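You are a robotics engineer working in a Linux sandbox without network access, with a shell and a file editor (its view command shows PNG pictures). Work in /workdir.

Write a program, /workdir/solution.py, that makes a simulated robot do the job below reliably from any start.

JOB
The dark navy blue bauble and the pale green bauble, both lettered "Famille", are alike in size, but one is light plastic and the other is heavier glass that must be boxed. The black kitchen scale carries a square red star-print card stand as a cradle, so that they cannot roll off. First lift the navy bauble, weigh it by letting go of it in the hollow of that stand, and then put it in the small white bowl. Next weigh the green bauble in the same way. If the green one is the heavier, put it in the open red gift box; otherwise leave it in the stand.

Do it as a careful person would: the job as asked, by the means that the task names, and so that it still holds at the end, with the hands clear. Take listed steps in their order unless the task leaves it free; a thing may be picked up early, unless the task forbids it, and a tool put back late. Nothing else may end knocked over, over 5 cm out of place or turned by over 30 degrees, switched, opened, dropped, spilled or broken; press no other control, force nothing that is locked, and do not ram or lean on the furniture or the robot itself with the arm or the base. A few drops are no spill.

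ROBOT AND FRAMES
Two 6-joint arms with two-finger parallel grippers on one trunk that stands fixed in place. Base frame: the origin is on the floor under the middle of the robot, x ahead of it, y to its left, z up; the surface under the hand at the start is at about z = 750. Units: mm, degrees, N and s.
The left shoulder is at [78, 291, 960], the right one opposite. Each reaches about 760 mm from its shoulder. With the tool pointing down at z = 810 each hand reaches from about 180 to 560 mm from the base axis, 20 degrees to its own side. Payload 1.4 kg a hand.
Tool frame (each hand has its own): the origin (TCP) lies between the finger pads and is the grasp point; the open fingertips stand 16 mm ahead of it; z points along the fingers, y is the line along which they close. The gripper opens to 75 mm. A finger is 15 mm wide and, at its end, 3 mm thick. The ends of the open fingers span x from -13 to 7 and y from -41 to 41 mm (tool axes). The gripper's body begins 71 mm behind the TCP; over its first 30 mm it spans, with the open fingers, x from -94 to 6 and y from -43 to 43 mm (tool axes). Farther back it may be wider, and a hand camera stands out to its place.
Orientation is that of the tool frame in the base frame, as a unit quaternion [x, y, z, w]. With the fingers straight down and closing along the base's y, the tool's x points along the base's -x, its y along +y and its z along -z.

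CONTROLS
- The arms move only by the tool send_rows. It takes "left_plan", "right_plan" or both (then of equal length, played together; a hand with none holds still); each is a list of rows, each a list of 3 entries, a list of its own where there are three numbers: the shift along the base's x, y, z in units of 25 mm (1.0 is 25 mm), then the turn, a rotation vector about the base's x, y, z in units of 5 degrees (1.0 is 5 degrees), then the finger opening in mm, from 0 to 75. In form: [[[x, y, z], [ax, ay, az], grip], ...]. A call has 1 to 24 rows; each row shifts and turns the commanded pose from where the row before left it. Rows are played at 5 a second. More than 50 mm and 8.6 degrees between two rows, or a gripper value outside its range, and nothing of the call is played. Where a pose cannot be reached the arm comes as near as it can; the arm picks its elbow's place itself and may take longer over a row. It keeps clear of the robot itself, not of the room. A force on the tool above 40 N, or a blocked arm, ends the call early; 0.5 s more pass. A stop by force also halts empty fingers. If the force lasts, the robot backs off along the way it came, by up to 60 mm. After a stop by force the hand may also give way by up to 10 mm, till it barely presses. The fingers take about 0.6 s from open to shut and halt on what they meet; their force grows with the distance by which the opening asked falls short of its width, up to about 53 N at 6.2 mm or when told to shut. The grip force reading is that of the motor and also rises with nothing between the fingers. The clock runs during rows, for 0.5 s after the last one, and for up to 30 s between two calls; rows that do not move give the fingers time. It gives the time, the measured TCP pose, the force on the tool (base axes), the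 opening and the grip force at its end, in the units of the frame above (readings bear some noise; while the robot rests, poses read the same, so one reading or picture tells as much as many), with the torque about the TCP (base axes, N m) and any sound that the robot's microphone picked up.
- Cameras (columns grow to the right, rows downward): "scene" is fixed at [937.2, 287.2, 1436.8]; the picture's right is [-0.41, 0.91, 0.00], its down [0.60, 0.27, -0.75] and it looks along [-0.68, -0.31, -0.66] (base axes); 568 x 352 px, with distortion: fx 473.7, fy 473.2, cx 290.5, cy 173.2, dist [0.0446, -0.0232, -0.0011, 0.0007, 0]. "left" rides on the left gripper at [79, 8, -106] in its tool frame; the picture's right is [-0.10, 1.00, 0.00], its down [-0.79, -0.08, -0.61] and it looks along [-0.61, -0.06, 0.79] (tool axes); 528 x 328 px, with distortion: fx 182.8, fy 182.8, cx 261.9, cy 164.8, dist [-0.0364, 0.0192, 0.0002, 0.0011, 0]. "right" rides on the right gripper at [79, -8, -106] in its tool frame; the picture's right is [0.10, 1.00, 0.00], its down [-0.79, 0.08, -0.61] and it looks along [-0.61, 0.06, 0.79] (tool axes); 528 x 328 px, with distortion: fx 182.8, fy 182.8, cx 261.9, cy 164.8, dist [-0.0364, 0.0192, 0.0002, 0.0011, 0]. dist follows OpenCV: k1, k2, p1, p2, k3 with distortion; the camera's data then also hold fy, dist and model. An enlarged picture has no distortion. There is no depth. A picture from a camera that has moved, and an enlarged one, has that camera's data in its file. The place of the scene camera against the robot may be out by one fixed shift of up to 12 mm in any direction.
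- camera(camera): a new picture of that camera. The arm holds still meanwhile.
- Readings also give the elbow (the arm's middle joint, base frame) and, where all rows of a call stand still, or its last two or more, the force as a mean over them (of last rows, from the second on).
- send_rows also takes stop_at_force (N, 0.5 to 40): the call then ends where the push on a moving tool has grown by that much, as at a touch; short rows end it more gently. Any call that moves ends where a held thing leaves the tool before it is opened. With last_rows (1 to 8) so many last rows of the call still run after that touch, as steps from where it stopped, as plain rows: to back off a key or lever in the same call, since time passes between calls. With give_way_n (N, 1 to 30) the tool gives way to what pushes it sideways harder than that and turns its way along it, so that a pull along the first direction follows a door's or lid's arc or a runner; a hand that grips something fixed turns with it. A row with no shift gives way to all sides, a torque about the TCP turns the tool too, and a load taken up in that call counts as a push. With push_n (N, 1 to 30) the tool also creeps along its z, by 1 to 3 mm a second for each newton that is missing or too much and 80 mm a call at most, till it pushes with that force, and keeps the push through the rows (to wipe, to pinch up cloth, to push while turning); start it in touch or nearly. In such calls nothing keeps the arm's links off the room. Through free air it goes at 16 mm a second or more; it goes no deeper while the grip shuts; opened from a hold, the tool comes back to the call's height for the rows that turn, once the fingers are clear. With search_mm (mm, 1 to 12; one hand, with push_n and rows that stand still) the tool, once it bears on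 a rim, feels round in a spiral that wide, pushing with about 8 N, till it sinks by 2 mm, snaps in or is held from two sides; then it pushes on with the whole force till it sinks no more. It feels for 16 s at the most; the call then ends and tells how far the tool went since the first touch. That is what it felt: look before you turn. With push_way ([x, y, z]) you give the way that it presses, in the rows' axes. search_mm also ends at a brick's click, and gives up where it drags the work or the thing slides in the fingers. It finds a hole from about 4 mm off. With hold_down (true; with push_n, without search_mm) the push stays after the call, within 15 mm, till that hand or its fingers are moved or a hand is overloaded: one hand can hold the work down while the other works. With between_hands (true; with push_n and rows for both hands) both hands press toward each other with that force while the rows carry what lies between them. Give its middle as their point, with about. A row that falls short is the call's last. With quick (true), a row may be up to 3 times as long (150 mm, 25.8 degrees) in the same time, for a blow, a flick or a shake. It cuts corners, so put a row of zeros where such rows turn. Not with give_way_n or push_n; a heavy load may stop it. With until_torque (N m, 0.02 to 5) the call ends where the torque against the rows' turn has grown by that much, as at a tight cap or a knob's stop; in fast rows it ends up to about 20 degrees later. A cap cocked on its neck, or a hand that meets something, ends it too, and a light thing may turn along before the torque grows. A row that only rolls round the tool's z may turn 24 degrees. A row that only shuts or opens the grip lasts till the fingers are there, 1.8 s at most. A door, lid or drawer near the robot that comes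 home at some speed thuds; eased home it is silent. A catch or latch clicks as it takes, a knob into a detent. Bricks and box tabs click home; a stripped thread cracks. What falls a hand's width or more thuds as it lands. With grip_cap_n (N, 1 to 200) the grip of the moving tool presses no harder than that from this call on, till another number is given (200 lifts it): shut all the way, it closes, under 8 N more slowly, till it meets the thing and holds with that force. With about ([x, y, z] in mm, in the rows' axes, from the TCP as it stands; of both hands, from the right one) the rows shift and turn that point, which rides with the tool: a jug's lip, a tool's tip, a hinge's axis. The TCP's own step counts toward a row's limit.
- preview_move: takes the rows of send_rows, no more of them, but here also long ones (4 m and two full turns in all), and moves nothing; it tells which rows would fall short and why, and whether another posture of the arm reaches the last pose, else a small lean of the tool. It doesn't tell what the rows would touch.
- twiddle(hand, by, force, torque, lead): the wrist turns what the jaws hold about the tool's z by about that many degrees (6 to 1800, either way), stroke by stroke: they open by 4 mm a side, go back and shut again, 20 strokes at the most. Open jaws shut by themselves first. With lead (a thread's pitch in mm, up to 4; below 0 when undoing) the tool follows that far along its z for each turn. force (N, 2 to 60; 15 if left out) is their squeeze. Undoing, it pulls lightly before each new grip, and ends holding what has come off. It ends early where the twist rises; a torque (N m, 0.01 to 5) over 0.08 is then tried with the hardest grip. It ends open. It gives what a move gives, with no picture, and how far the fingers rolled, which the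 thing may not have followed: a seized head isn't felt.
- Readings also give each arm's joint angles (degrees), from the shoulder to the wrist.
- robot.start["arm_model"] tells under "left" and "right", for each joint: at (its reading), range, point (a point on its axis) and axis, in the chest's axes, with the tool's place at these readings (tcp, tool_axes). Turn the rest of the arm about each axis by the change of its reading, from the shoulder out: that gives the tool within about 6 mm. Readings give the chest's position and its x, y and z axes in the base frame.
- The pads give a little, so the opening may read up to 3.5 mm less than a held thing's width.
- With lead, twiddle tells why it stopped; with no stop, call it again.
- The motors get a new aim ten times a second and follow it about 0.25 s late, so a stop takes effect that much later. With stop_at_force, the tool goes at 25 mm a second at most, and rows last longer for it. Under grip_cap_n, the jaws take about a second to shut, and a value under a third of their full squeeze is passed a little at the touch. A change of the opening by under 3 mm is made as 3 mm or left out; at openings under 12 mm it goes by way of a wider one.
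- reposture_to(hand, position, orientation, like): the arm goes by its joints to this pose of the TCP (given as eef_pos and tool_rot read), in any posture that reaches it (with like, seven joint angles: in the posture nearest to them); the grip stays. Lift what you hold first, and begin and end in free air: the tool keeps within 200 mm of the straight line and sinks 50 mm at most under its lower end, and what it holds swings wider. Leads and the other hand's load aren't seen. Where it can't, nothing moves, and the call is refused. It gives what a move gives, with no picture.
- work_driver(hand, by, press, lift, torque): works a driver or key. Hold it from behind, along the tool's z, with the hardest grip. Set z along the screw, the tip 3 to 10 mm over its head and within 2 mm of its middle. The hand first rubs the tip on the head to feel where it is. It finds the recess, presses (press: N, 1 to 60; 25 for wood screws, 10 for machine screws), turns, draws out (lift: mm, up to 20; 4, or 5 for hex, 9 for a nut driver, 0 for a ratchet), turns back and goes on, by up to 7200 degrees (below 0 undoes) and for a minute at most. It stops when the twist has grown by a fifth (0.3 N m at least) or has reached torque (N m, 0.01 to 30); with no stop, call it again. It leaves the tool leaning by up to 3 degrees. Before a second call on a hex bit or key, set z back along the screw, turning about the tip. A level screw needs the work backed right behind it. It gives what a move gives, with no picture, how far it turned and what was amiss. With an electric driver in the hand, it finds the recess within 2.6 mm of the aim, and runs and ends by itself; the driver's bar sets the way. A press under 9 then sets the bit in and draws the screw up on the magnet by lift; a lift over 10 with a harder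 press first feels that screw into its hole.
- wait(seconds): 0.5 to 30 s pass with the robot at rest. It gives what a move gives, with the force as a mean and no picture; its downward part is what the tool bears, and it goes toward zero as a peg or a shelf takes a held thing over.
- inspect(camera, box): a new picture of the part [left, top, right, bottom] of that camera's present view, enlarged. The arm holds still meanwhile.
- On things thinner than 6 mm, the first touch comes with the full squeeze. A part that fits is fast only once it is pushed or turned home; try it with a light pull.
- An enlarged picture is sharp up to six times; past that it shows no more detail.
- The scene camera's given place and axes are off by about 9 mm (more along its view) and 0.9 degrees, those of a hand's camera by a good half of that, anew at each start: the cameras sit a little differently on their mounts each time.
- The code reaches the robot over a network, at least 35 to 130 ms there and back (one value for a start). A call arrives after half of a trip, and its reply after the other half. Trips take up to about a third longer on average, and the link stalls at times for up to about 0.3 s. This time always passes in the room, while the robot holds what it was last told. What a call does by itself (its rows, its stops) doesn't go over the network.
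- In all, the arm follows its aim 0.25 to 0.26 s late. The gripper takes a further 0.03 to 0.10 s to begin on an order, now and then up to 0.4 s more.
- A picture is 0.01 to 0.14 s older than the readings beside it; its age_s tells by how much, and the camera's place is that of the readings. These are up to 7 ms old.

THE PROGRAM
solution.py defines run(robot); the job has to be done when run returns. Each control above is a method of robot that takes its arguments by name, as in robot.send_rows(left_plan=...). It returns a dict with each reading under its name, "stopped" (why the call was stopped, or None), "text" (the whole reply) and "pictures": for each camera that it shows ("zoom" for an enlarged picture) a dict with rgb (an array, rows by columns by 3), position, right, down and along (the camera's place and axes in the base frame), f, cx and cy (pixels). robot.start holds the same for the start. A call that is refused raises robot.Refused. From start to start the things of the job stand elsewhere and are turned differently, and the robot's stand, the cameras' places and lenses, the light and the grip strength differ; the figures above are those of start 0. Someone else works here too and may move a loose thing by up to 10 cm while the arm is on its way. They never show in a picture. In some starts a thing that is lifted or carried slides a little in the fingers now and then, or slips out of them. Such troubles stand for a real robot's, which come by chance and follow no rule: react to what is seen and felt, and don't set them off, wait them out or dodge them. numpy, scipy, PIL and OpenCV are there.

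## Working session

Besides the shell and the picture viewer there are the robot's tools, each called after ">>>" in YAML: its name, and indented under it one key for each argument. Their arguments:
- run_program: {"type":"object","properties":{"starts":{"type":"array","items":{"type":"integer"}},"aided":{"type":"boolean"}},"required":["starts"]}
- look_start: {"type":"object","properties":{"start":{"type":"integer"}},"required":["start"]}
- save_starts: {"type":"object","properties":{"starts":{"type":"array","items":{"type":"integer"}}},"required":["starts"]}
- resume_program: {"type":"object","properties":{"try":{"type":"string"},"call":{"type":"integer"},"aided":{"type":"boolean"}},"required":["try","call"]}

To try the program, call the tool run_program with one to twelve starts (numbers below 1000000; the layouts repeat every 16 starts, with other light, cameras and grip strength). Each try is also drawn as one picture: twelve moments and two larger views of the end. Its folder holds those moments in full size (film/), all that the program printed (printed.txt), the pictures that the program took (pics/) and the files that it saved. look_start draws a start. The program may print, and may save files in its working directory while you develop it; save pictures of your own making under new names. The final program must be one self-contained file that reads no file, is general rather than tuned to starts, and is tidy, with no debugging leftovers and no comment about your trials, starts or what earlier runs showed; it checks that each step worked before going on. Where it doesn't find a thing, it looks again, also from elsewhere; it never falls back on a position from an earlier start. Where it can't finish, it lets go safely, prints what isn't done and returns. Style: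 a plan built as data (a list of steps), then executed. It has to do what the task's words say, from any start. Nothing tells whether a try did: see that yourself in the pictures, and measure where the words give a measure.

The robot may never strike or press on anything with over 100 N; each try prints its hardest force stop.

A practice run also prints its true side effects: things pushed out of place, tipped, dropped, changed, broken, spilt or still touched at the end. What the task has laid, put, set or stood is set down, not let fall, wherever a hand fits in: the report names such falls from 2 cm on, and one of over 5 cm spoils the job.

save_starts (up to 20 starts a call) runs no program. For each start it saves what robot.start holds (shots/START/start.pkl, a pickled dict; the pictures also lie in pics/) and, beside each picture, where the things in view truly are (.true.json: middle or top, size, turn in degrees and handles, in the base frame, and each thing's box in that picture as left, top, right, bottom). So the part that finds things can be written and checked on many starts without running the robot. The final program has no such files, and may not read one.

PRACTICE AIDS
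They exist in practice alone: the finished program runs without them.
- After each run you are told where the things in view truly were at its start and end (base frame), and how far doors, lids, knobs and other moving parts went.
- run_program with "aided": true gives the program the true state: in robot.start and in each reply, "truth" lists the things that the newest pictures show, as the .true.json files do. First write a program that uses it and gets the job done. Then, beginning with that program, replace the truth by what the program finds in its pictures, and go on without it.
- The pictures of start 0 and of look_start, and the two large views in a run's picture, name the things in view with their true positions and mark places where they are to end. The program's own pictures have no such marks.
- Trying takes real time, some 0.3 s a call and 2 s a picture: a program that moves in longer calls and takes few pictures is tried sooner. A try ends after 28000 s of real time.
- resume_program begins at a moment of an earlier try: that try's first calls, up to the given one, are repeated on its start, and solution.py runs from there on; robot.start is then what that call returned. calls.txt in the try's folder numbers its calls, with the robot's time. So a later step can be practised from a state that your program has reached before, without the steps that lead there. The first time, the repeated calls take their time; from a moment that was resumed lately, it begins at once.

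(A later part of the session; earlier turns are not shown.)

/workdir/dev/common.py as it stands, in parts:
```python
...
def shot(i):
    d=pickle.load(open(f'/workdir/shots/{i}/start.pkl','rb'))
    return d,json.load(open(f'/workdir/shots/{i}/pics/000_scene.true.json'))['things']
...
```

```bash
cd /workdir && for k in 14 10; do echo "=== $k"; grep -n -B16 -m1 'does not lie in the gift' runs/012_start$k/printed.txt | cut -c1-200; grep -n '!!' runs/012_start$k/printed.txt | cut -c1-250; grep -n "shows" runs/012_start$k/printed.txt; done
```

```text
=== 14
145-   [317 341.5] spot r gift box [332.2 -60.1 819.7] sup 1.00 off [-21.3  -2.   98.7] true [-22.  -5.  98.] at [332. -63. 822.]
146-   posture right [331.8 -59.2 791.7] (-15, 14)
147-   [321 344.8] spot r gift box [334.3 -60.6 819.3] sup 1.00 off [ -6.6   5.9 100.8] true [ -9.   5. 100.] at [332. -63. 822.]
148-       glide [  6.6  -5.9 -54.8] -> [-2 6 45] [-3 4 27] [-1 1 13] [-1 0 0] lead [ 2.1 -2.7 -4.4]
149-     grasp [ 5.   0.1 -1.6] fit [ 5.   0.1 -1.6] sup 1.00 gap 58.5
150-   [327 351.1] track r gift box [334.9 -60.9 819.7] sup 1.00 off [-6.4 -1.6 49.7] true [-3. -2. 46.] at [332. -63. 822.]
151-       glide [ 6.4  1.6 -3.7] -> [-4 -3 -4] [3 1 1] [2 1 1] [ 0 0 -1] lead [ 0.7 -1.2 -0.6]
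152-     grasp [ 5.1  0.2 -1.2] fit [ 5.1  0.2 -1.2] sup 1.00 gap 58.5
153-   [333 356.1] track r gift box [334.3 -59.5 820.1] sup 1.00 off [ 1.  -1.5 43.8] true [ 4. -1. 41.] at [332. -63. 822.]
154-       glide [ -1.    1.5 -31.8] -> [ 1 -1 20] [1 0 0] lead [-0.1 -1.2 -4.1]
155-   [336 359.3] track r gift box [333.5 -59.6 820.5] sup 1.00 off [ 1.7 -0.9 11.4] true [ 5. -1.  9.] at [332. -63. 822.]
156-       glide [ -1.7   0.9 -21.4] -> [ 1 -1 10] [0 0 1] lead [-0.7 -0.5 -4.6]
157-   [339 362.2] track r gift box [333.3 -59.7 820.9] sup 0.99 off [ 0.7 -0.7 -9.4] true [  3.   0. -11.] at [332. -63. 822.]
158-       glide [ -0.7   0.7 -18.6] -> [ 0 -1 9] [ 0 0 -1] lead [-0.7 -0.6 -3.9]
159-       glide [ 0.  0. 48.] -> [ -4 -3 -46] [ -4 -2 -26] [ 0  0 -12] [1 0 0] lead [5.4 2.6 8.9]
160-   sees_in False [  0.2  -0.1 -28.7]
161:Setback while trying to put the green bauble in the box: the green bauble does not lie in the gift box.
40:With the navy bauble the scale shows 24 g.
121:With the green bauble the scale shows 28 g.
=== 10
134-   [288 282.8] spot r gift box [316.8 -99.  815.5] sup 1.00 off [ 11.5   0.8 107.3] true [  9.   1. 105.] at [318. -87. 822.]
135-   posture right [315.2 -99.7 787.6] (23, 14)
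136-   [292 284.4] spot r gift box [316.9 -98.5 814.9] sup 1.00 off [ -1.1   0.5 101.2] true [-3.  0. 99.] at [318. -87. 822.]
137-       glide [  1.1  -0.5 -55.2] -> [-1 1 45] [ 0 1 29] [-1 0 13] [1 1 0] lead [ 0.9 -2.3 -4.9]
138-     grasp [-1.3  0.4  0.1] fit [-1.3  0.4  0.1] sup 1.00 gap 58.9
139-   [298 290.5] track r gift box [320.9 -97.4 814.8] sup 1.00 off [-5.2 -1.3 48. ] true [-2.  0. 45.] at [318. -87. 822.]
140-       glide [ 5.2  1.3 -2. ] -> [-5 -2 -3] [2 1 0] [2 0 0] [2 0 0] lead [ 0.7 -1.7 -2.3]
141-     grasp [-1.8 -0.1  0.7] fit [-1.8 -0.1  0.7] sup 1.00 gap 58.9
142-   [304 295.4] track r gift box [320.7 -96.9 815.7] sup 1.00 off [ 2.6 -0.2 45.1] true [ 5.  2. 43.] at [318. -87. 822.]
143-       glide [ -2.6   0.2 -33.1] -> [ 2 -1 24] [ 1 0 12] [ 0 -1 -1] lead [ 0.1 -0.8 -4.5]
144-   [308 299.7] track r gift box [322.3 -94.9 815.5] sup 1.00 off [ 0.5 -1.8 10.7] true [ 2.  0. 12.] at [318. -87. 822.]
145-       glide [ -0.5   1.8 -20.7] -> [ 0 -2 11] [-1 0 0] lead [ 0.8 -0.4 -5.4]
146-   [311 302.6] track r gift box [323.4 -93.9 815.6] sup 0.96 off [-0.3 -0.2 -9.8] true [ 1.  1. -9.] at [318. -87. 822.]
147-       glide [  0.3   0.2 -18.2] -> [0 0 9] [0 0 0] lead [ 0.2 -0.6 -5.1]
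148-       glide [ 0.  0. 48.] -> [ -6 -5 -46] [ 0  0 -25] [ 0  0 -13] [1 1 1] lead [5.7 3.6 5.4]
149-   sees_in False [  1.4  -0.4 -28.2]
150:Setback while trying to put the green bauble in the box: the green bauble does not lie in the gift box.
42:With the navy bauble the scale shows 24 g.
112:With the green bauble the scale shows 28 g.
```

```bash
cd /workdir && sed -n 150,158p runs/012_start3/calls.txt; python - <<'E'
import sys; sys.path.insert(0,'dev')
from common import *
d,T=shot(0)
for t in T[:12]: print(t)
E
grep -n "grip_cap\|GRIP" runs/00[4-8]*/solution.py | head -20
cat > solution.py <<'E'
def run(robot):
    def show(tag, r):
        print(tag, r['time_s'], 'gap', r['right_finger_gap'], 'ff', r['right_finger_force'], 'F', r['right_force'], 'pos', r['right_eef_pos'], r['stopped'], [l for l in r['text'].split('\n') if 'heard' in l])
    show('start', robot.start)
    Z = [0, 0, 0]
    show('shut', robot.send_rows(right_plan=[[Z, Z, 0]], grip_cap_n=7))
    for k in range(5):
        show('wait', robot.wait(seconds=0.5))
    for k in range(3):
        show('again', robot.send_rows(right_plan=[[Z, Z, 0]] * 3, grip_cap_n=7))
E
```

```text
150 164.0 s send_rows
151 164.2 s inspect
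152 165.6 s send_rows
153 167.0 s send_rows
154 167.1 s inspect
155 170.5 s send_rows
156 170.6 s preview_move
157 172.1 s send_rows
158 173.5 s send_rows
{'name': 'bauble', 'centre': [541.0, -47.0, 814.0], 'size': [60.0, 60.0, 65.0], 'yaw': -27.0, 'tilt': 75, 'foot_top_z': [776.0, 851.0], 'box': [188, 247, 224, 283]}
{'name': 'red star-print card stand', 'top': [381.0, 81.0, 785.0], 'size': [60.0, 60.0], 'yaw': -93.0}
{'name': 'bead bowl', 'top': [368.0, 269.0, 754.0], 'size': [45.0, 45.0], 'yaw': 99.0}
{'name': 'bauble', 'centre': [642.0, -45.0, 801.0], 'size': [60.0, 60.0, 65.0], 'yaw': -32.0, 'tilt': 75, 'foot_top_z': [764.0, 838.0], 'box': [154, 297, 194, 338]}
{'name': 'gift box', 'top': [373.0, -99.0, 754.0], 'size': [94.0, 94.0], 'yaw': -7.0}
{'name': 'gift box', 'centre': [373.0, -99.0, 786.0], 'size': [101.0, 101.0, 72.0], 'yaw': -7.0, 'tilt': 0, 'foot_top_z': [750.0, 822.0], 'box': [193, 168, 266, 241]}
{'name': 'christmas disc price card', 'centre': [377.0, -234.0, 787.0], 'size': [74.0, 51.0, 74.0], 'yaw': -72.0, 'tilt': 0, 'foot_top_z': [750.0, 824.0], 'box': [152, 172, 196, 208]}
{'name': 'kitchen scale tare button', 'centre': [277.0, 26.0, 774.0], 'handles': [[277.0, 26.0, 775.0]], 'moves': 'slides', 'axis': [0.0, -0.04, -1.0], 'now': -0.0, 'shut_open': [0.0, 2.0], 'box': [303, 192, 311, 198]}
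{'name': 'star-print card stand', 'centre': [381.0, 81.0, 781.0], 'size': [109.0, 109.0, 21.0], 'yaw': -90.0, 'tilt': 2, 'foot_top_z': [768.0, 794.0], 'box': [274, 204, 350, 270]}
{'name': 'kitchen scale', 'centre': [363.0, 80.0, 761.0], 'size': [170.0, 220.0, 18.0], 'yaw': -90.0, 'tilt': 2, 'foot_top_z': [749.0, 774.0], 'box': [254, 187, 372, 292]}
{'name': 'weighing bowl', 'centre': [368.0, 269.0, 774.0], 'size': [100.0, 98.0, 49.0], 'yaw': 99.0, 'tilt': 0, 'foot_top_z': [750.0, 799.0], 'box': [386, 235, 446, 289]}
{'name': 'acrylic disc', 'centre': [444.0, -287.0, 751.0], 'size': [80.0, 80.0, 2.0], 'yaw': -52.0, 'tilt': 0, 'foot_top_z': [750.0, 752.0], 'box': [115, 198, 156, 226]}
runs/004_start0/solution.py:75:        fingers(h,0,grip_cap_n=15); shot(h,'shut '+n)
runs/005_start1/solution.py:79:        fingers(h,0,grip_cap_n=15); shot(h,'shut '+n)
runs/005_start10/solution.py:79:        fingers(h,0,grip_cap_n=15); shot(h,'shut '+n)
runs/005_start14/solution.py:79:        fingers(h,0,grip_cap_n=15); shot(h,'shut '+n)
runs/005_start3/solution.py:79:        fingers(h,0,grip_cap_n=15); shot(h,'shut '+n)
runs/006_start0/solution.py:79:        fingers(h,0,grip_cap_n=15); shot(h,'shut '+n)
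runs/006_start0/solution.py:123:    R=ori(azim(h,p),5,0); fingers(h,0,grip_cap_n=7)
runs/007_start0/solution.py:596:GRIP_FORCE = 7.0
runs/007_start0/solution.py:685:        self.send([self.row(self.aim, self.aim)] * (6 if opening == SHUT else 3), grip_cap_n=GRIP_FORCE)
runs/008_start0/solution.py:596:GRIP_FORCE = 7.0
runs/008_start0/solution.py:685:        self.send([self.row(self.aim, self.aim)] * (6 if opening == SHUT else 3), grip_cap_n=GRIP_FORCE)
```

>>> resume_program:
  try: "012_start3"
  call: 153

```text
start 3: the program ran to its end; ended at 179 s after 9 calls; force stops 0; side effects: fur bauble broken; fur bauble/cap was pushed out of place; bit~0/2 is still touched; bit~0/4 is still touched; picture: runs/013_start3/film.png
truly, at the start (base frame, mm): bauble middle [441.0, -47.0, 814.0], turned -27.0 degrees; red star-print card stand top [281.0, 81.0, 785.0], turned -93.0 degrees; bead bowl top [310.0, 233.0, 754.0], turned 5.0 degrees; bauble middle [542.0, -45.0, 801.0], turned -32.0 degrees; gift box top [245.0, -85.0, 754.0], turned -67.0 degrees; gift box middle [245.0, -85.0, 786.0], turned -67.0 degrees; bauble cap middle [464.0, 101.0, 795.0], turned -25.0 degrees; weighing bowl middle [310.0, 233.0, 774.0], turned 5.0 degrees; christmas disc price card middle [277.0, -234.0, 787.0], turned -72.0 degrees; star-print card stand middle [281.0, 81.0, 781.0], turned -90.0 degrees; bauble middle [449.0, 70.0, 786.0], turned -25.0 degrees; bauble cap middle [457.0, -15.0, 823.0], turned -27.0 degrees; kitchen scale middle [263.0, 80.0, 761.0], turned -90.0 degrees; bauble middle [470.0, -153.0, 787.0], turned -32.0 degrees; bauble cap middle [473.0, -193.0, 797.0], turned -33.0 degrees; bauble cap middle [488.0, -123.0, 794.0], turned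 -32.0 degrees
truly, at the end (base frame, mm): bauble middle [308.0, 237.0, 785.0], turned 1.0 degrees; red star-print card stand top [280.0, 82.0, 785.0], turned -93.0 degrees; bead bowl top [309.0, 233.0, 754.0], turned 5.0 degrees; bauble middle [6948.0, -16999.0, -59999.0], turned -32.0 degrees; gift box top [245.0, -85.0, 754.0], turned -67.0 degrees; bauble cap middle [575.0, -52.0, 783.0], turned 151.0 degrees; bauble cap middle [585.0, 34.0, 809.0], turned -51.0 degrees; bauble middle [557.0, 43.0, 788.0], turned -51.0 degrees; bauble middle [564.0, -127.0, 788.0], turned -53.0 degrees; bauble cap middle [488.0, -123.0, 794.0], turned -32.0 degrees; bauble cap middle [579.0, -144.0, 816.0], turned -53.0 degrees; bauble middle [470.0, -153.0, 787.0], turned -32.0 degrees; bauble cap middle [648.0, 49.0, 824.0], turned -29.0 degrees; bauble middle [449.0, 70.0, 786.0], turned -25.0 degrees; bauble middle [657.0, 41.0, 789.0], turned -29.0 degrees; bauble middle [682.0, -20.0, 787.0], turned -59.0 degrees
truly, parts that move: kitchen scale tare button slides from 0 (shut) to 2 (open) mm: -0 at the start, -0 to -0 on the way, -0 at the end
start 167.0 gap 74.8 ff 0.1 F [-5.5, -4.2, 0.8] pos [540.9, -50.8, 801.4] None []
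shut 169.8 gap 43.5 ff 0.0 F [-4.5, -1.5, 0.7] pos [540.3, -43.1, 801.6] stopped in row 1 (right hand): the held thing left the tool; the commanded pose is now the measured one ['heard: crash']
wait 170.9 gap 35.1 ff 4.3 F [0.7, 1.0, 0.2] pos [542.9, -39.9, 803.0] None []
wait 172.0 gap 35.1 ff 5.3 F [0.8, 0.9, -0.5] pos [542.9, -39.9, 803.0] None []
wait 173.1 gap 35.1 ff 5.2 F [-0.3, 1.0, 0.8] pos [542.9, -39.9, 803.0] None []
wait 174.2 gap 35.1 ff 4.8 F [-0.1, 1.6, 0.0] pos [542.9, -39.9, 803.1] None []
wait 175.3 gap 35.1 ff 4.5 F [0.4, 0.4, -0.5] pos [542.9, -39.9, 803.1] None []
again 176.6 gap 35.1 ff 4.3 F [0.7, -0.4, 0.5] pos [542.9, -39.9, 803.1] None []
again 177.8 gap 35.1 ff 4.6 F [0.3, 0.9, 0.8] pos [542.9, -39.9, 803.1] None []
again 179.0 gap 35.1 ff 4.3 F [0.5, 1.1, 0.3] pos [542.8, -39.9, 803.1] None []
```

```bash
cd /workdir && cat > solution.py <<'E'
def run(robot):
    def show(tag, r):
        print(tag, r['time_s'], 'gap', r['right_finger_gap'], 'ff', r['right_finger_force'], 'F', r['right_force'], 'pos', r['right_eef_pos'], r['stopped'], [l for l in r['text'].split('\n') if 'heard' in l])
        return r['stopped']
    show('start', robot.start)
    Z = [0, 0, 0]
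    robot.inspect(camera='right', box=[150, 92, 378, 234])
    for g in (71, 67.5, 64, 61, 58, 55, 50, 0):
        if show(f'to {g}', robot.send_rows(right_plan=[[Z, Z, g]] * 3, grip_cap_n=7)): break
        if g in (64, 61, 58): robot.inspect(camera='right', box=[150, 92, 378, 234])
    show('wait', robot.wait(seconds=1))
    robot.inspect(camera='right', box=[150, 92, 378, 234])
E
```

```text
(no output)
```

>>> resume_program:
  try: "012_start3"
  call: 153

```text
start 3: the program ran to its end; ended at 179 s after 14 calls; force stops 0; side effects: fur bauble is still touched; picture: runs/014_start3/film.png
truly, at the start (base frame, mm): bauble middle [441.0, -47.0, 814.0], turned -27.0 degrees; red star-print card stand top [281.0, 81.0, 785.0], turned -93.0 degrees; bead bowl top [310.0, 233.0, 754.0], turned 5.0 degrees; bauble middle [542.0, -45.0, 801.0], turned -32.0 degrees; gift box top [245.0, -85.0, 754.0], turned -67.0 degrees; gift box middle [245.0, -85.0, 786.0], turned -67.0 degrees; bauble cap middle [464.0, 101.0, 795.0], turned -25.0 degrees; weighing bowl middle [310.0, 233.0, 774.0], turned 5.0 degrees; christmas disc price card middle [277.0, -234.0, 787.0], turned -72.0 degrees; star-print card stand middle [281.0, 81.0, 781.0], turned -90.0 degrees; bauble middle [449.0, 70.0, 786.0], turned -25.0 degrees; bauble cap middle [457.0, -15.0, 823.0], turned -27.0 degrees; kitchen scale middle [263.0, 80.0, 761.0], turned -90.0 degrees; bauble middle [470.0, -153.0, 787.0], turned -32.0 degrees; bauble cap middle [473.0, -193.0, 797.0], turned -33.0 degrees; bauble cap middle [488.0, -123.0, 794.0], turned -32.0 degrees
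truly, at the end (base frame, mm): bauble middle [308.0, 237.0, 785.0], turned 1.0 degrees; red star-print card stand top [280.0, 82.0, 785.0], turned -93.0 degrees; bauble middle [542.0, -45.0, 801.0], turned -32.0 degrees; gift box top [245.0, -85.0, 754.0], turned -67.0 degrees; bauble cap middle [560.0, -15.0, 810.0], turned -32.0 degrees; bauble middle [564.0, -127.0, 788.0], turned -52.0 degrees; bauble cap middle [585.0, 34.0, 809.0], turned -51.0 degrees; bauble middle [557.0, 43.0, 788.0], turned -51.0 degrees; bauble cap middle [488.0, -123.0, 794.0], turned -32.0 degrees; bauble cap middle [579.0, -145.0, 816.0], turned -52.0 degrees; bauble middle [470.0, -153.0, 787.0], turned -32.0 degrees; bauble middle [677.0, -80.0, 789.0], turned -58.0 degrees; bauble middle [682.0, -20.0, 787.0], turned -56.0 degrees; bauble cap middle [648.0, 49.0, 824.0], turned -29.0 degrees; bauble middle [657.0, 41.0, 789.0], turned -29.0 degrees; bauble middle [449.0, 70.0, 786.0], turned -25.0 degrees
start 167.0 gap 74.8 ff 0.1 F [-5.5, -4.2, 0.8] pos [540.9, -50.8, 801.4] None []
to 71 168.4 gap 70.8 ff 0.1 F [-3.4, -0.5, 0.8] pos [543.3, -49.3, 802.4] None []
to 67.5 169.6 gap 67.0 ff 0.1 F [-1.1, -0.1, 1.0] pos [543.4, -49.5, 802.4] None []
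to 64 170.8 gap 62.9 ff 0.2 F [-0.9, -0.2, 0.3] pos [543.6, -49.1, 802.7] None []
to 61 172.1 gap 59.4 ff 3.6 F [-4.2, -2.1, 0.4] pos [543.2, -48.9, 802.6] None []
to 58 173.6 gap 59.2 ff 5.4 F [-4.5, -2.9, 0.3] pos [543.3, -49.1, 802.6] None []
to 55 175.0 gap 59.2 ff 5.6 F [-6.3, -2.0, 0.8] pos [543.3, -49.1, 802.6] None []
to 50 176.2 gap 59.2 ff 5.5 F [-4.9, -1.7, 0.5] pos [543.3, -49.1, 802.6] None []
to 0 177.4 gap 59.2 ff 5.0 F [-4.6, -2.1, -0.8] pos [543.4, -49.1, 802.6] None []
wait 179.0 gap 59.2 ff 5.2 F [-5.0, -2.6, 1.1] pos [543.4, -49.1, 802.6] None []
```

```bash
cd /workdir && cat > solution.py <<'E'
def run(robot):
    def show(tag, r):
        print(tag, r['time_s'], 'gap', r['right_finger_gap'], 'ff', r['right_finger_force'], 'F', r['right_force'], 'pos', r['right_eef_pos'], r['stopped'], [l for l in r['text'].split('\n') if 'heard' in l])
        return r['stopped']
    Z = [0, 0, 0]
    show('steps', robot.send_rows(right_plan=[[Z, Z, g] for g in (71, 67.5, 64, 61, 58, 55, 55)], grip_cap_n=7))
    for c in (9, 11, 13, 16, 19, 22, 26, 30, 36, 44, 53):
        if show(f'cap {c}', robot.send_rows(right_plan=[[Z, Z, 50]] * 4, grip_cap_n=c)): break
E
```

```text
(no output)
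```

>>> resume_program:
  try: "012_start3"
  call: 153

```text
start 3: the program ran to its end; ended at 185 s after 12 calls; force stops 0; side effects: fur bauble/cap on the floor; fur bauble broken; fur bauble was pushed out of place; fur bauble/cap was pushed out of place; bit~0/1 is still touched; fur bauble was dragged, not carried; picture: runs/015_start3/film.png
truly, at the start (base frame, mm): bauble middle [441.0, -47.0, 814.0], turned -27.0 degrees; red star-print card stand top [281.0, 81.0, 785.0], turned -93.0 degrees; bead bowl top [310.0, 233.0, 754.0], turned 5.0 degrees; bauble middle [542.0, -45.0, 801.0], turned -32.0 degrees; gift box top [245.0, -85.0, 754.0], turned -67.0 degrees; gift box middle [245.0, -85.0, 786.0], turned -67.0 degrees; bauble cap middle [464.0, 101.0, 795.0], turned -25.0 degrees; weighing bowl middle [310.0, 233.0, 774.0], turned 5.0 degrees; christmas disc price card middle [277.0, -234.0, 787.0], turned -72.0 degrees; star-print card stand middle [281.0, 81.0, 781.0], turned -90.0 degrees; bauble middle [449.0, 70.0, 786.0], turned -25.0 degrees; bauble cap middle [457.0, -15.0, 823.0], turned -27.0 degrees; kitchen scale middle [263.0, 80.0, 761.0], turned -90.0 degrees; bauble middle [470.0, -153.0, 787.0], turned -32.0 degrees; bauble cap middle [473.0, -193.0, 797.0], turned -33.0 degrees; bauble cap middle [488.0, -123.0, 794.0], turned -32.0 degrees
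truly, at the end (base frame, mm): bauble middle [308.0, 237.0, 785.0], turned 1.0 degrees; red star-print card stand top [280.0, 82.0, 785.0], turned -93.0 degrees; bauble middle [6948.0, -16999.0, -59999.0], turned -32.0 degrees; gift box top [245.0, -85.0, 754.0], turned -67.0 degrees; bauble middle [564.0, -127.0, 788.0], turned -52.0 degrees; bauble cap middle [585.0, 34.0, 809.0], turned -51.0 degrees; bauble middle [557.0, 43.0, 788.0], turned -51.0 degrees; bauble cap middle [488.0, -123.0, 794.0], turned -32.0 degrees; bauble cap middle [579.0, -145.0, 816.0], turned -52.0 degrees; bauble middle [470.0, -153.0, 787.0], turned -32.0 degrees; bauble middle [678.0, -80.0, 787.0], turned -149.0 degrees; bauble middle [682.0, -20.0, 787.0], turned -56.0 degrees; bauble cap middle [648.0, 49.0, 824.0], turned -29.0 degrees; bauble middle [657.0, 41.0, 789.0], turned -29.0 degrees; bauble middle [449.0, 70.0, 786.0], turned -25.0 degrees; bauble middle [518.0, -197.0, 787.0], turned -87.0 degrees
steps 169.8 gap 54.2 ff 0.0 F [0.2, -0.3, 0.8] pos [542.8, -49.2, 801.6] stopped in row 7 (right hand): the held thing left the tool; the commanded pose is now the measured one ['heard: crash, thud, thud, thud, thud']
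cap 9 171.2 gap 50.2 ff 0.0 F [0.3, 0.3, -0.1] pos [542.8, -49.0, 801.5] None ['heard: thud, thud, thud, thud']
cap 11 172.6 gap 50.2 ff 0.0 F [0.8, 0.2, 0.4] pos [542.8, -49.0, 801.5] None []
cap 13 174.0 gap 50.2 ff 0.0 F [0.0, 1.1, 0.2] pos [542.8, -49.1, 801.5] None []
cap 16 175.4 gap 50.2 ff 0.1 F [-0.4, 0.9, 0.5] pos [542.8, -49.1, 801.5] None []
cap 19 176.8 gap 50.2 ff 0.1 F [-0.2, 0.3, -0.4] pos [542.8, -49.1, 801.5] None []
cap 22 178.3 gap 50.2 ff 0.1 F [-1.3, -0.2, -0.1] pos [542.8, -49.1, 801.5] None []
cap 26 179.7 gap 50.2 ff 0.1 F [0.8, -0.4, 0.0] pos [542.8, -49.1, 801.5] None []
cap 30 181.1 gap 50.2 ff 0.0 F [-0.2, 0.1, -0.2] pos [542.8, -49.1, 801.5] None []
cap 36 182.5 gap 50.2 ff 0.0 F [0.1, -0.3, -1.1] pos [542.8, -49.1, 801.5] None []
cap 44 183.9 gap 50.2 ff 0.0 F [-0.2, -0.3, -0.7] pos [542.8, -49.1, 801.5] None []
cap 53 185.3 gap 50.2 ff 0.1 F [-0.5, -0.2, 0.2] pos [542.8, -49.1, 801.5] None []
```

```bash
cd /workdir && cat > solution.py <<'E'
def run(robot):
    def show(tag, r):
        print(tag, r['time_s'], 'gap', r['right_finger_gap'], 'ff', r['right_finger_force'], 'F', r['right_force'], 'pos', r['right_eef_pos'], r['stopped'], [l for l in r['text'].split('\n') if 'heard' in l])
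        return r['stopped']
    Z = [0, 0, 0]
    for g in (71, 67.5, 64, 61, 58):
        if show(f'to {g}', robot.send_rows(right_plan=[[Z, Z, g]] * 3, grip_cap_n=7)): return
    for c in (9, 11, 13, 15, 17, 19, 22, 25, 28, 32, 36, 44, 53):
        if show(f'cap {c}', robot.send_rows(right_plan=[[Z, Z, 50]] * 4, grip_cap_n=c)): break
E
```

```text
(no output)
```

>>> resume_program:
  try: "012_start3"
  call: 153

```text
start 3: the program ran to its end; ended at 183 s after 12 calls; force stops 0; side effects: fur bauble broken; fur bauble/cap was pushed out of place; picture: runs/016_start3/film.png
truly, at the start (base frame, mm): bauble middle [441.0, -47.0, 814.0], turned -27.0 degrees; red star-print card stand top [281.0, 81.0, 785.0], turned -93.0 degrees; bead bowl top [310.0, 233.0, 754.0], turned 5.0 degrees; bauble middle [542.0, -45.0, 801.0], turned -32.0 degrees; gift box top [245.0, -85.0, 754.0], turned -67.0 degrees; gift box middle [245.0, -85.0, 786.0], turned -67.0 degrees; bauble cap middle [464.0, 101.0, 795.0], turned -25.0 degrees; weighing bowl middle [310.0, 233.0, 774.0], turned 5.0 degrees; christmas disc price card middle [277.0, -234.0, 787.0], turned -72.0 degrees; star-print card stand middle [281.0, 81.0, 781.0], turned -90.0 degrees; bauble middle [449.0, 70.0, 786.0], turned -25.0 degrees; bauble cap middle [457.0, -15.0, 823.0], turned -27.0 degrees; kitchen scale middle [263.0, 80.0, 761.0], turned -90.0 degrees; bauble middle [470.0, -153.0, 787.0], turned -32.0 degrees; bauble cap middle [473.0, -193.0, 797.0], turned -33.0 degrees; bauble cap middle [488.0, -123.0, 794.0], turned -32.0 degrees
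truly, at the end (base frame, mm): bauble middle [308.0, 237.0, 785.0], turned 1.0 degrees; red star-print card stand top [280.0, 82.0, 785.0], turned -93.0 degrees; bauble middle [6948.0, -16999.0, -59999.0], turned -32.0 degrees; gift box top [245.0, -85.0, 754.0], turned -67.0 degrees; bauble middle [564.0, -127.0, 788.0], turned -52.0 degrees; bauble cap middle [585.0, 34.0, 809.0], turned -51.0 degrees; bauble middle [557.0, 43.0, 788.0], turned -51.0 degrees; bauble cap middle [488.0, -123.0, 794.0], turned -32.0 degrees; bauble cap middle [579.0, -145.0, 816.0], turned -52.0 degrees; bauble middle [470.0, -153.0, 787.0], turned -32.0 degrees; bauble middle [677.0, -80.0, 789.0], turned -57.0 degrees; bauble middle [682.0, -20.0, 787.0], turned -56.0 degrees; bauble cap middle [648.0, 49.0, 824.0], turned -29.0 degrees; bauble middle [657.0, 41.0, 789.0], turned -29.0 degrees; bauble middle [449.0, 70.0, 786.0], turned -25.0 degrees; bauble middle [518.0, -197.0, 787.0], turned -87.0 degrees
to 71 168.2 gap 70.8 ff 0.0 F [-3.0, -1.9, 1.4] pos [543.2, -49.2, 802.4] None []
to 67.5 169.5 gap 67.0 ff 0.0 F [-1.4, 0.1, 0.4] pos [543.3, -49.4, 802.3] None []
to 64 170.7 gap 62.9 ff 0.0 F [-0.7, -0.3, 1.0] pos [543.5, -49.0, 802.6] None []
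to 61 171.9 gap 60.0 ff 0.3 F [-5.0, -1.9, 0.9] pos [543.1, -48.8, 802.5] None []
to 58 173.1 gap 59.2 ff 7.1 F [-0.8, 0.9, 1.7] pos [543.1, -48.4, 802.4] None []
cap 9 174.5 gap 59.2 ff 6.7 F [-0.1, 1.1, 0.8] pos [543.1, -48.5, 802.4] None []
cap 11 175.9 gap 59.2 ff 7.0 F [0.4, 0.1, 1.1] pos [543.1, -48.5, 802.4] None []
cap 13 177.3 gap 58.9 ff 10.0 F [-5.5, -2.4, 0.4] pos [543.4, -49.2, 802.5] None []
cap 15 178.8 gap 58.9 ff 10.7 F [-5.5, -3.5, 1.0] pos [543.4, -49.2, 802.5] None []
cap 17 180.4 gap 58.9 ff 16.8 F [-2.6, -1.5, 1.4] pos [543.4, -49.0, 802.5] None []
cap 19 181.8 gap 58.9 ff 16.9 F [-2.9, -1.6, 1.2] pos [543.4, -49.0, 802.5] None []
cap 22 183.0 gap 49.0 ff 0.1 F [-4.4, -2.7, 0.6] pos [542.4, -47.3, 800.6] stopped in row 2 (right hand): the held thing left the tool; the commanded pose is now the measured one ['heard: crash, thud']
```

```bash
cd /workdir && cat > solution.py <<'E'
def run(robot):
    Z = [0, 0, 0]
    def go(g, n=3, **k):
        r = robot.send_rows(right_plan=[[Z, Z, g]] * n, **k)
        print(f"{g}{k or ''}->{r['right_finger_gap']}/{r['right_finger_force']}", end='  ')
        if r['stopped'] or 'crash' in r['text']:
            print('BROKE'); raise SystemExit
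        return r
    try:
        go(70, grip_cap_n=200)
        for g in (66, 62, 70, 63, 69, 67, 66, 65, 64, 68): go(g)
        print()
        for g in (60.5, 60, 59.5, 59, 58.5, 58.2):
            go(63.5); go(g); print()
        for k in range(8):
            go(66, grip_cap_n=200); go(62.2); go(59); go(0, 5, grip_cap_n=7); print()
    except SystemExit:
        pass
E
```

```text
(no output)
```

>>> resume_program:
  try: "012_start3"
  call: 153

```text
start 3: the program ran to its end; ended at 241 s after 55 calls; force stops 0; side effects: fur bauble is still touched; picture: runs/017_start3/film.png
truly, at the start (base frame, mm): bauble middle [441.0, -47.0, 814.0], turned -27.0 degrees; red star-print card stand top [281.0, 81.0, 785.0], turned -93.0 degrees; bead bowl top [310.0, 233.0, 754.0], turned 5.0 degrees; bauble middle [542.0, -45.0, 801.0], turned -32.0 degrees; gift box top [245.0, -85.0, 754.0], turned -67.0 degrees; gift box middle [245.0, -85.0, 786.0], turned -67.0 degrees; bauble cap middle [464.0, 101.0, 795.0], turned -25.0 degrees; weighing bowl middle [310.0, 233.0, 774.0], turned 5.0 degrees; christmas disc price card middle [277.0, -234.0, 787.0], turned -72.0 degrees; star-print card stand middle [281.0, 81.0, 781.0], turned -90.0 degrees; bauble middle [449.0, 70.0, 786.0], turned -25.0 degrees; bauble cap middle [457.0, -15.0, 823.0], turned -27.0 degrees; kitchen scale middle [263.0, 80.0, 761.0], turned -90.0 degrees; bauble middle [470.0, -153.0, 787.0], turned -32.0 degrees; bauble cap middle [473.0, -193.0, 797.0], turned -33.0 degrees; bauble cap middle [488.0, -123.0, 794.0], turned -32.0 degrees
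truly, at the end (base frame, mm): bauble middle [308.0, 237.0, 785.0], turned 1.0 degrees; red star-print card stand top [280.0, 82.0, 785.0], turned -93.0 degrees; bauble middle [541.0, -45.0, 801.0], turned -32.0 degrees; gift box top [245.0, -85.0, 754.0], turned -67.0 degrees; bauble cap middle [560.0, -15.0, 811.0], turned -32.0 degrees; bauble middle [564.0, -127.0, 788.0], turned -52.0 degrees; bauble cap middle [585.0, 34.0, 809.0], turned -51.0 degrees; bauble middle [557.0, 43.0, 788.0], turned -51.0 degrees; bauble cap middle [488.0, -123.0, 794.0], turned -32.0 degrees; bauble cap middle [579.0, -145.0, 816.0], turned -52.0 degrees; bauble middle [470.0, -153.0, 787.0], turned -32.0 degrees; bauble middle [677.0, -80.0, 789.0], turned -58.0 degrees; bauble middle [682.0, -20.0, 787.0], turned -56.0 degrees; bauble cap middle [648.0, 49.0, 824.0], turned -29.0 degrees; bauble middle [657.0, 41.0, 789.0], turned -29.0 degrees; bauble middle [449.0, 70.0, 786.0], turned -25.0 degrees
70{'grip_cap_n': 200}->69.9/0.0  66->65.8/0.0  62->61.8/0.0  70->69.9/0.1  63->62.9/0.0  69->69.0/0.0  67->65.8/0.0  66->65.8/0.2  65->65.8/0.1  64->62.9/0.1  68->67.9/0.1  
63.5->63.8/0.0  60.5->60.9/0.2  
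63.5->63.8/0.0  60->60.0/0.2  
63.5->64.1/0.0  59.5->59.4/3.2  
63.5->63.5/0.1  59->59.4/5.1  
63.5->63.5/0.0  58.5->59.2/5.4  
63.5->63.2/0.1  58.2->59.2/6.1  
66{'grip_cap_n': 200}->66.4/0.0  62.2->62.3/0.0  59->58.9/13.2  0{'grip_cap_n': 7}->59.2/6.9  
66{'grip_cap_n': 200}->66.1/0.1  62.2->62.1/0.1  59->58.9/13.1  0{'grip_cap_n': 7}->59.2/7.3  
66{'grip_cap_n': 200}->66.1/0.0  62.2->62.1/0.1  59->58.9/13.4  0{'grip_cap_n': 7}->59.2/7.1  
66{'grip_cap_n': 200}->66.1/0.0  62.2->62.1/0.0  59->58.9/13.7  0{'grip_cap_n': 7}->59.2/8.0  
66{'grip_cap_n': 200}->66.1/0.1  62.2->62.1/0.1  59->59.7/2.3  0{'grip_cap_n': 7}->59.2/6.8  
66{'grip_cap_n': 200}->66.1/0.0  62.2->62.1/0.0  59->58.9/13.1  0{'grip_cap_n': 7}->59.2/7.2  
66{'grip_cap_n': 200}->66.1/0.1  62.2->62.1/0.1  59->59.7/2.6  0{'grip_cap_n': 7}->59.4/4.6  
66{'grip_cap_n': 200}->66.4/0.1  62.2->62.3/0.0  59->58.9/12.7  0{'grip_cap_n': 7}->59.2/6.8
```

```bash
cd /workdir && grep -n -m1 -B2 "grasp" runs/012_start3/printed.txt | cut -c1-150; cat > solution.py <<'E'
def run(robot):
    Z = [0, 0, 0]
    def go(g, n=3, quick=False, show=True, **k):
        r = robot.send_rows(right_plan=[[[0, 0, 0.002 if quick else 0], Z, g]] * n, **k)
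        if show: print(f"{g}{'c' + str(k['grip_cap_n']) if k else ''}->{r['right_finger_gap']}/{r['right_finger_force']}", end='  ')
        return r
    def w(n=2):
        for _ in range(n):
            r = robot.wait(seconds=0.5); print(f"w {r['right_finger_gap']}/{r['right_finger_force']}", end='  ')
        print()
    print('from touch, shut under cap')
    for n in (1, 1, 2, 2, 3):
        go(65, grip_cap_n=200, show=False); go(59); go(0, n, True, grip_cap_n=7); w(1)
    print('from 64, shut under cap')
    for n in (1, 1, 2, 2, 3, 3):
        go(70, grip_cap_n=200, show=False); go(64, show=False); go(0, n, True, grip_cap_n=7); w(1)
    print('from 65 to 59 under cap')
    for n in (1, 1, 2, 3):
        go(70, grip_cap_n=7, show=False); go(65); go(59, n, True, grip_cap_n=7); w(1)
    print('from 65 to 57.8 under cap')
    for n in (1, 1, 2, 3):
        go(70, grip_cap_n=7, show=False); go(65); go(57.8, n, True, grip_cap_n=7); w(1)
    print('from 65 to 58.3 no cap')
    for n in (1, 1, 2, 3):
        go(70, grip_cap_n=200, show=False); go(65); go(58.3, n, True); w(1)
E
```

```text
16-       glide [  3.1   3.5 -21.6] -> [-1 -2 11] [ 0 -1 0] lead [-2.2  0.3 -6.7]
17-   [30 29.0] track r navy baub [442.8 -48.  810.3] sup 1.00 tool [-2.1  0.8  3.9] true [441. -47. 814.]
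18:     grasp [-1.3  0.2  2.1] fit [-1.3  0.2  2.1] sup 1.00 gap 58.9
```

>>> resume_program:
  try: "012_start3"
  call: 29

```text
start 3: the program ran to its end; ended at 148 s after 92 calls; force stops 0; side effects: fur bauble is still touched; picture: runs/018_start3/film.png
truly, at the start (base frame, mm): bauble middle [441.0, -47.0, 814.0], turned -27.0 degrees; red star-print card stand top [281.0, 81.0, 785.0], turned -93.0 degrees; bead bowl top [310.0, 233.0, 754.0], turned 5.0 degrees; bauble middle [542.0, -45.0, 801.0], turned -32.0 degrees; gift box top [245.0, -85.0, 754.0], turned -67.0 degrees; gift box middle [245.0, -85.0, 786.0], turned -67.0 degrees; bauble cap middle [464.0, 101.0, 795.0], turned -25.0 degrees; weighing bowl middle [310.0, 233.0, 774.0], turned 5.0 degrees; christmas disc price card middle [277.0, -234.0, 787.0], turned -72.0 degrees; star-print card stand middle [281.0, 81.0, 781.0], turned -90.0 degrees; bauble middle [449.0, 70.0, 786.0], turned -25.0 degrees; bauble cap middle [457.0, -15.0, 823.0], turned -27.0 degrees; kitchen scale middle [263.0, 80.0, 761.0], turned -90.0 degrees; bauble middle [470.0, -153.0, 787.0], turned -32.0 degrees; bauble cap middle [473.0, -193.0, 797.0], turned -33.0 degrees; bauble cap middle [488.0, -123.0, 794.0], turned -32.0 degrees
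truly, at the end (base frame, mm): bauble middle [441.0, -47.0, 814.0], turned -27.0 degrees; red star-print card stand top [281.0, 81.0, 785.0], turned -93.0 degrees; bead bowl top [310.0, 233.0, 754.0], turned 5.0 degrees; bauble middle [542.0, -45.0, 801.0], turned -32.0 degrees; gift box top [245.0, -85.0, 754.0], turned -67.0 degrees; bauble cap middle [457.0, -15.0, 823.0], turned -27.0 degrees; bauble cap middle [488.0, -123.0, 794.0], turned -32.0 degrees; bauble middle [470.0, -153.0, 787.0], turned -32.0 degrees; bauble middle [449.0, 70.0, 786.0], turned -25.0 degrees; bauble cap middle [560.0, -15.0, 810.0], turned -32.0 degrees; bauble middle [564.0, -127.0, 788.0], turned -52.0 degrees; bauble cap middle [473.0, -193.0, 797.0], turned -33.0 degrees; bauble cap middle [464.0, 101.0, 795.0], turned -25.0 degrees; bauble middle [557.0, 43.0, 788.0], turned -51.0 degrees; bauble middle [518.0, -197.0, 787.0], turned -87.0 degrees; bauble cap middle [579.0, -145.0, 816.0], turned -52.0 degrees
from touch, shut under cap
59->59.4/3.1  0c7->59.2/5.0  w 59.2/4.6  
59->58.9/12.8  0c7->59.2/6.6  w 59.2/7.8  
59->59.4/2.7  0c7->59.2/4.4  w 59.2/4.3  
59->58.9/12.6  0c7->59.2/7.8  w 59.2/6.9  
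59->59.4/2.4  0c7->59.2/4.5  w 59.2/4.7  
from 64, shut under cap
0c7->59.2/5.6  w 59.2/4.8  
0c7->58.9/9.7  w 58.9/10.2  
0c7->59.2/7.1  w 59.2/7.2  
0c7->58.6/9.1  w 58.6/9.9  
0c7->58.9/7.2  w 58.9/6.9  
0c7->58.9/5.6  w 58.9/5.8  
from 65 to 59 under cap
65->66.1/0.0  59c7->60.0/0.1  w 60.0/0.0  
65->64.1/0.1  59c7->60.0/0.1  w 60.0/0.1  
65->66.1/0.0  59c7->59.4/2.1  w 59.4/2.4  
65->66.4/0.0  59c7->58.6/12.7  w 58.6/12.2  
from 65 to 57.8 under cap
65->66.7/0.1  57.8c7->58.9/7.1  w 58.9/7.7  
65->65.8/0.0  57.8c7->58.9/6.9  w 58.9/7.4  
65->64.1/0.1  57.8c7->59.2/5.1  w 59.2/4.7  
65->64.1/0.1  57.8c7->58.9/5.9  w 58.9/5.8  
from 65 to 58.3 no cap
65->65.0/0.1  58.3->58.9/5.8  w 58.9/5.5  
65->65.0/0.0  58.3->58.9/6.2  w 58.9/5.4  
65->65.0/0.0  58.3->58.9/6.2  w 58.9/5.4  
65->65.0/0.0  58.3->58.9/6.3  w 58.9/6.2
```

```bash
cd /workdir && cat $(ls -d runs/018*)/printed.txt
```

```text
from touch, shut under cap
59->59.4/3.1  0c7->59.2/5.0  w 59.2/4.6  
59->58.9/12.8  0c7->59.2/6.6  w 59.2/7.8  
59->59.4/2.7  0c7->59.2/4.4  w 59.2/4.3  
59->58.9/12.6  0c7->59.2/7.8  w 59.2/6.9  
59->59.4/2.4  0c7->59.2/4.5  w 59.2/4.7  
from 64, shut under cap
0c7->59.2/5.6  w 59.2/4.8  
0c7->58.9/9.7  w 58.9/10.2  
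0c7->59.2/7.1  w 59.2/7.2  
0c7->58.6/9.1  w 58.6/9.9  
0c7->58.9/7.2  w 58.9/6.9  
0c7->58.9/5.6  w 58.9/5.8  
from 65 to 59 under cap
65->66.1/0.0  59c7->60.0/0.1  w 60.0/0.0  
65->64.1/0.1  59c7->60.0/0.1  w 60.0/0.1  
65->66.1/0.0  59c7->59.4/2.1  w 59.4/2.4  
65->66.4/0.0  59c7->58.6/12.7  w 58.6/12.2  
from 65 to 57.8 under cap
65->66.7/0.1  57.8c7->58.9/7.1  w 58.9/7.7  
65->65.8/0.0  57.8c7->58.9/6.9  w 58.9/7.4  
65->64.1/0.1  57.8c7->59.2/5.1  w 59.2/4.7  
65->64.1/0.1  57.8c7->58.9/5.9  w 58.9/5.8  
from 65 to 58.3 no cap
65->65.0/0.1  58.3->58.9/5.8  w 58.9/5.5  
65->65.0/0.0  58.3->58.9/6.2  w 58.9/5.4  
65->65.0/0.0  58.3->58.9/6.2  w 58.9/5.4  
65->65.0/0.0  58.3->58.9/6.3  w 58.9/6.2  
```

```bash
cd /workdir && cat > solution.py <<'E'
def run(robot):
    Z = [0, 0, 0]
    def go(g, n=2, quick=False, **k):
        return robot.send_rows(right_plan=[[[0, 0, 0.002 * (-1) ** i if quick else 0], Z, g] for i in range(n)], **k)
    go(70, grip_cap_n=200)
    for quick in (False, True):
      for start in (63.5, 65, 67):
        print('moving' if quick else 'still ', 'from', start, end=': ')
        for asked in (59.6, 59.2, 58.8, 58.4):
            print(f' [{asked}]', end=' ')
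            for k in range(4):
                go(start); r = go(asked, 2, quick)
                print(f"{r['right_finger_force']:.0f}", end=' ')
        print(r['right_finger_gap'])
E
```

```text
(no output)
```

>>> resume_program:
  try: "012_start3"
  call: 29

```text
start 3: the program ran to its end; ended at 293 s after 193 calls; force stops 0; side effects: fur bauble is still touched; picture: runs/019_start3/film.png
truly, at the start (base frame, mm): bauble middle [441.0, -47.0, 814.0], turned -27.0 degrees; red star-print card stand top [281.0, 81.0, 785.0], turned -93.0 degrees; bead bowl top [310.0, 233.0, 754.0], turned 5.0 degrees; bauble middle [542.0, -45.0, 801.0], turned -32.0 degrees; gift box top [245.0, -85.0, 754.0], turned -67.0 degrees; gift box middle [245.0, -85.0, 786.0], turned -67.0 degrees; bauble cap middle [464.0, 101.0, 795.0], turned -25.0 degrees; weighing bowl middle [310.0, 233.0, 774.0], turned 5.0 degrees; christmas disc price card middle [277.0, -234.0, 787.0], turned -72.0 degrees; star-print card stand middle [281.0, 81.0, 781.0], turned -90.0 degrees; bauble middle [449.0, 70.0, 786.0], turned -25.0 degrees; bauble cap middle [457.0, -15.0, 823.0], turned -27.0 degrees; kitchen scale middle [263.0, 80.0, 761.0], turned -90.0 degrees; bauble middle [470.0, -153.0, 787.0], turned -32.0 degrees; bauble cap middle [473.0, -193.0, 797.0], turned -33.0 degrees; bauble cap middle [488.0, -123.0, 794.0], turned -32.0 degrees
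truly, at the end (base frame, mm): bauble middle [441.0, -47.0, 814.0], turned -27.0 degrees; red star-print card stand top [281.0, 81.0, 785.0], turned -93.0 degrees; bead bowl top [310.0, 233.0, 754.0], turned 5.0 degrees; bauble middle [542.0, -45.0, 801.0], turned -32.0 degrees; gift box top [245.0, -85.0, 754.0], turned -67.0 degrees; bauble cap middle [457.0, -15.0, 823.0], turned -27.0 degrees; bauble cap middle [488.0, -123.0, 794.0], turned -32.0 degrees; bauble middle [470.0, -153.0, 787.0], turned -32.0 degrees; bauble middle [449.0, 70.0, 786.0], turned -25.0 degrees; bauble cap middle [560.0, -15.0, 810.0], turned -32.0 degrees; bauble middle [564.0, -127.0, 788.0], turned -52.0 degrees; bauble cap middle [473.0, -193.0, 797.0], turned -33.0 degrees; bauble cap middle [464.0, 101.0, 795.0], turned -25.0 degrees; bauble middle [557.0, 43.0, 788.0], turned -51.0 degrees; bauble middle [518.0, -197.0, 787.0], turned -87.0 degrees; bauble cap middle [585.0, 34.0, 809.0], turned -51.0 degrees
still  from 63.5:  [59.6] 0 0 0 0  [59.2] 1 1 0 0  [58.8] 3 13 2 13  [58.4] 3 5 6 57 58.6
still  from 65:  [59.6] 1 0 0 0  [59.2] 0 0 0 0  [58.8] 3 2 12 3  [58.4] 5 13 3 5 58.9
still  from 67:  [59.6] 0 0 0 0  [59.2] 2 1 0 0  [58.8] 3 1 12 3  [58.4] 4 13 3 4 58.9
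moving from 63.5:  [59.6] 0 0 0 0  [59.2] 2 1 1 0  [58.8] 3 1 12 2  [58.4] 5 58 3 5 58.9
moving from 65:  [59.6] 0 0 0 0  [59.2] 2 0 1 0  [58.8] 3 1 12 2  [58.4] 4 13 3 6 58.9
moving from 67:  [59.6] 0 0 0 0  [59.2] 2 1 1 0  [58.8] 3 1 13 3  [58.4] 5 13 3 4 58.9
```

```bash
cd /workdir && cat > solution.py <<'E'
def run(robot):
    Z = [0, 0, 0]
    def go(g, n=2, quick=False, **k):
        return robot.send_rows(right_plan=[[[0, 0, 0.002 * (-1) ** i if quick else 0], Z, g] for i in range(n)], **k)
    for cap in (7, 4, 2, 1):
      for start in (75, 73.5):
        print('cap', cap, 'from', start, end=': ')
        for n in (1, 2, 3, 4, 5, 6, 8, 10):
            go(68, grip_cap_n=200); t = go(start)['time_s']; r = go(0, n, True, grip_cap_n=cap)
            print(f"{r['time_s'] - t:.1f}s {r['right_finger_gap']}/{r['right_finger_force']:.0f} |", end=' ')
        print()
E
```

```text
(no output)
```

>>> resume_program:
  try: "012_start3"
  call: 29

```text
start 3: the program ran to its end; ended at 357 s after 192 calls; force stops 0; side effects: fur bauble is still touched; picture: runs/020_start3/film.png
truly, at the start (base frame, mm): bauble middle [441.0, -47.0, 814.0], turned -27.0 degrees; red star-print card stand top [281.0, 81.0, 785.0], turned -93.0 degrees; bead bowl top [310.0, 233.0, 754.0], turned 5.0 degrees; bauble middle [542.0, -45.0, 801.0], turned -32.0 degrees; gift box top [245.0, -85.0, 754.0], turned -67.0 degrees; gift box middle [245.0, -85.0, 786.0], turned -67.0 degrees; bauble cap middle [464.0, 101.0, 795.0], turned -25.0 degrees; weighing bowl middle [310.0, 233.0, 774.0], turned 5.0 degrees; christmas disc price card middle [277.0, -234.0, 787.0], turned -72.0 degrees; star-print card stand middle [281.0, 81.0, 781.0], turned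 -90.0 degrees; bauble middle [449.0, 70.0, 786.0], turned -25.0 degrees; bauble cap middle [457.0, -15.0, 823.0], turned -27.0 degrees; kitchen scale middle [263.0, 80.0, 761.0], turned -90.0 degrees; bauble middle [470.0, -153.0, 787.0], turned -32.0 degrees; bauble cap middle [473.0, -193.0, 797.0], turned -33.0 degrees; bauble cap middle [488.0, -123.0, 794.0], turned -32.0 degrees
truly, at the end (base frame, mm): bauble middle [441.0, -46.0, 814.0], turned -28.0 degrees; red star-print card stand top [281.0, 81.0, 785.0], turned -93.0 degrees; bead bowl top [310.0, 233.0, 754.0], turned 5.0 degrees; bauble middle [542.0, -45.0, 801.0], turned -32.0 degrees; gift box top [245.0, -85.0, 754.0], turned -67.0 degrees; bauble cap middle [458.0, -15.0, 821.0], turned -28.0 degrees; bauble cap middle [488.0, -123.0, 794.0], turned -32.0 degrees; bauble middle [470.0, -153.0, 787.0], turned -32.0 degrees; bauble middle [449.0, 70.0, 786.0], turned -25.0 degrees; bauble cap middle [560.0, -15.0, 810.0], turned -32.0 degrees; bauble middle [564.0, -127.0, 788.0], turned -52.0 degrees; bauble cap middle [473.0, -193.0, 797.0], turned -33.0 degrees; bauble cap middle [464.0, 101.0, 795.0], turned -25.0 degrees; bauble middle [557.0, 43.0, 788.0], turned -51.0 degrees; bauble middle [518.0, -197.0, 787.0], turned -87.0 degrees; bauble cap middle [585.0, 34.0, 809.0], turned -51.0 degrees
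cap 7 from 75: 2.5s 58.9/7 | 2.2s 58.6/11 | 2.2s 58.6/10 | 2.6s 58.9/7 | 2.8s 58.6/7 | 2.8s 58.6/11 | 3.5s 58.6/9 | 3.6s 58.6/11 | 
cap 7 from 73.5: 2.5s 58.6/7 | 2.0s 58.9/6 | 2.4s 58.6/7 | 2.4s 58.6/6 | 2.6s 58.6/6 | 2.9s 58.6/6 | 3.2s 58.6/7 | 3.6s 58.6/6 | 
cap 4 from 75: 1.8s 58.3/22 | 2.8s 58.6/6 | 2.7s 58.6/7 | 2.6s 58.6/7 | 2.6s 58.6/7 | 3.0s 58.6/7 | 3.2s 59.2/2 | 3.8s 58.6/6 | 
cap 4 from 73.5: 1.9s 58.6/6 | 2.0s 58.6/6 | 2.7s 58.6/7 | 2.4s 58.6/6 | 2.6s 58.6/6 | 2.8s 59.2/2 | 3.2s 58.6/6 | 3.7s 58.6/6 | 
cap 2 from 75: 2.5s 58.6/7 | 2.0s 59.2/2 | 2.9s 58.6/6 | 2.4s 59.2/2 | 2.8s 58.6/7 | 3.1s 58.6/6 | 3.2s 58.6/6 | 3.7s 59.2/2 | 
cap 2 from 73.5: 2.3s 58.6/6 | 2.1s 59.2/3 | 2.0s 58.9/4 | 2.4s 58.9/5 | 2.6s 58.9/6 | 2.8s 59.2/2 | 3.3s 58.9/6 | 3.6s 58.9/6 | 
cap 1 from 75: 1.9s 59.2/2 | 2.7s 58.9/6 | 2.2s 59.2/2 | 2.4s 58.9/6 | 2.7s 59.2/3 | 2.8s 58.9/6 | 3.4s 58.9/6 | 3.6s 59.2/2 | 
cap 1 from 73.5: 1.8s 58.9/4 | 2.5s 58.9/6 | 2.2s 59.2/2 | 2.5s 58.9/6 | 3.1s 58.9/6 | 3.8s 58.9/5 | 3.8s 58.9/5 | 3.6s 59.2/2 |
```

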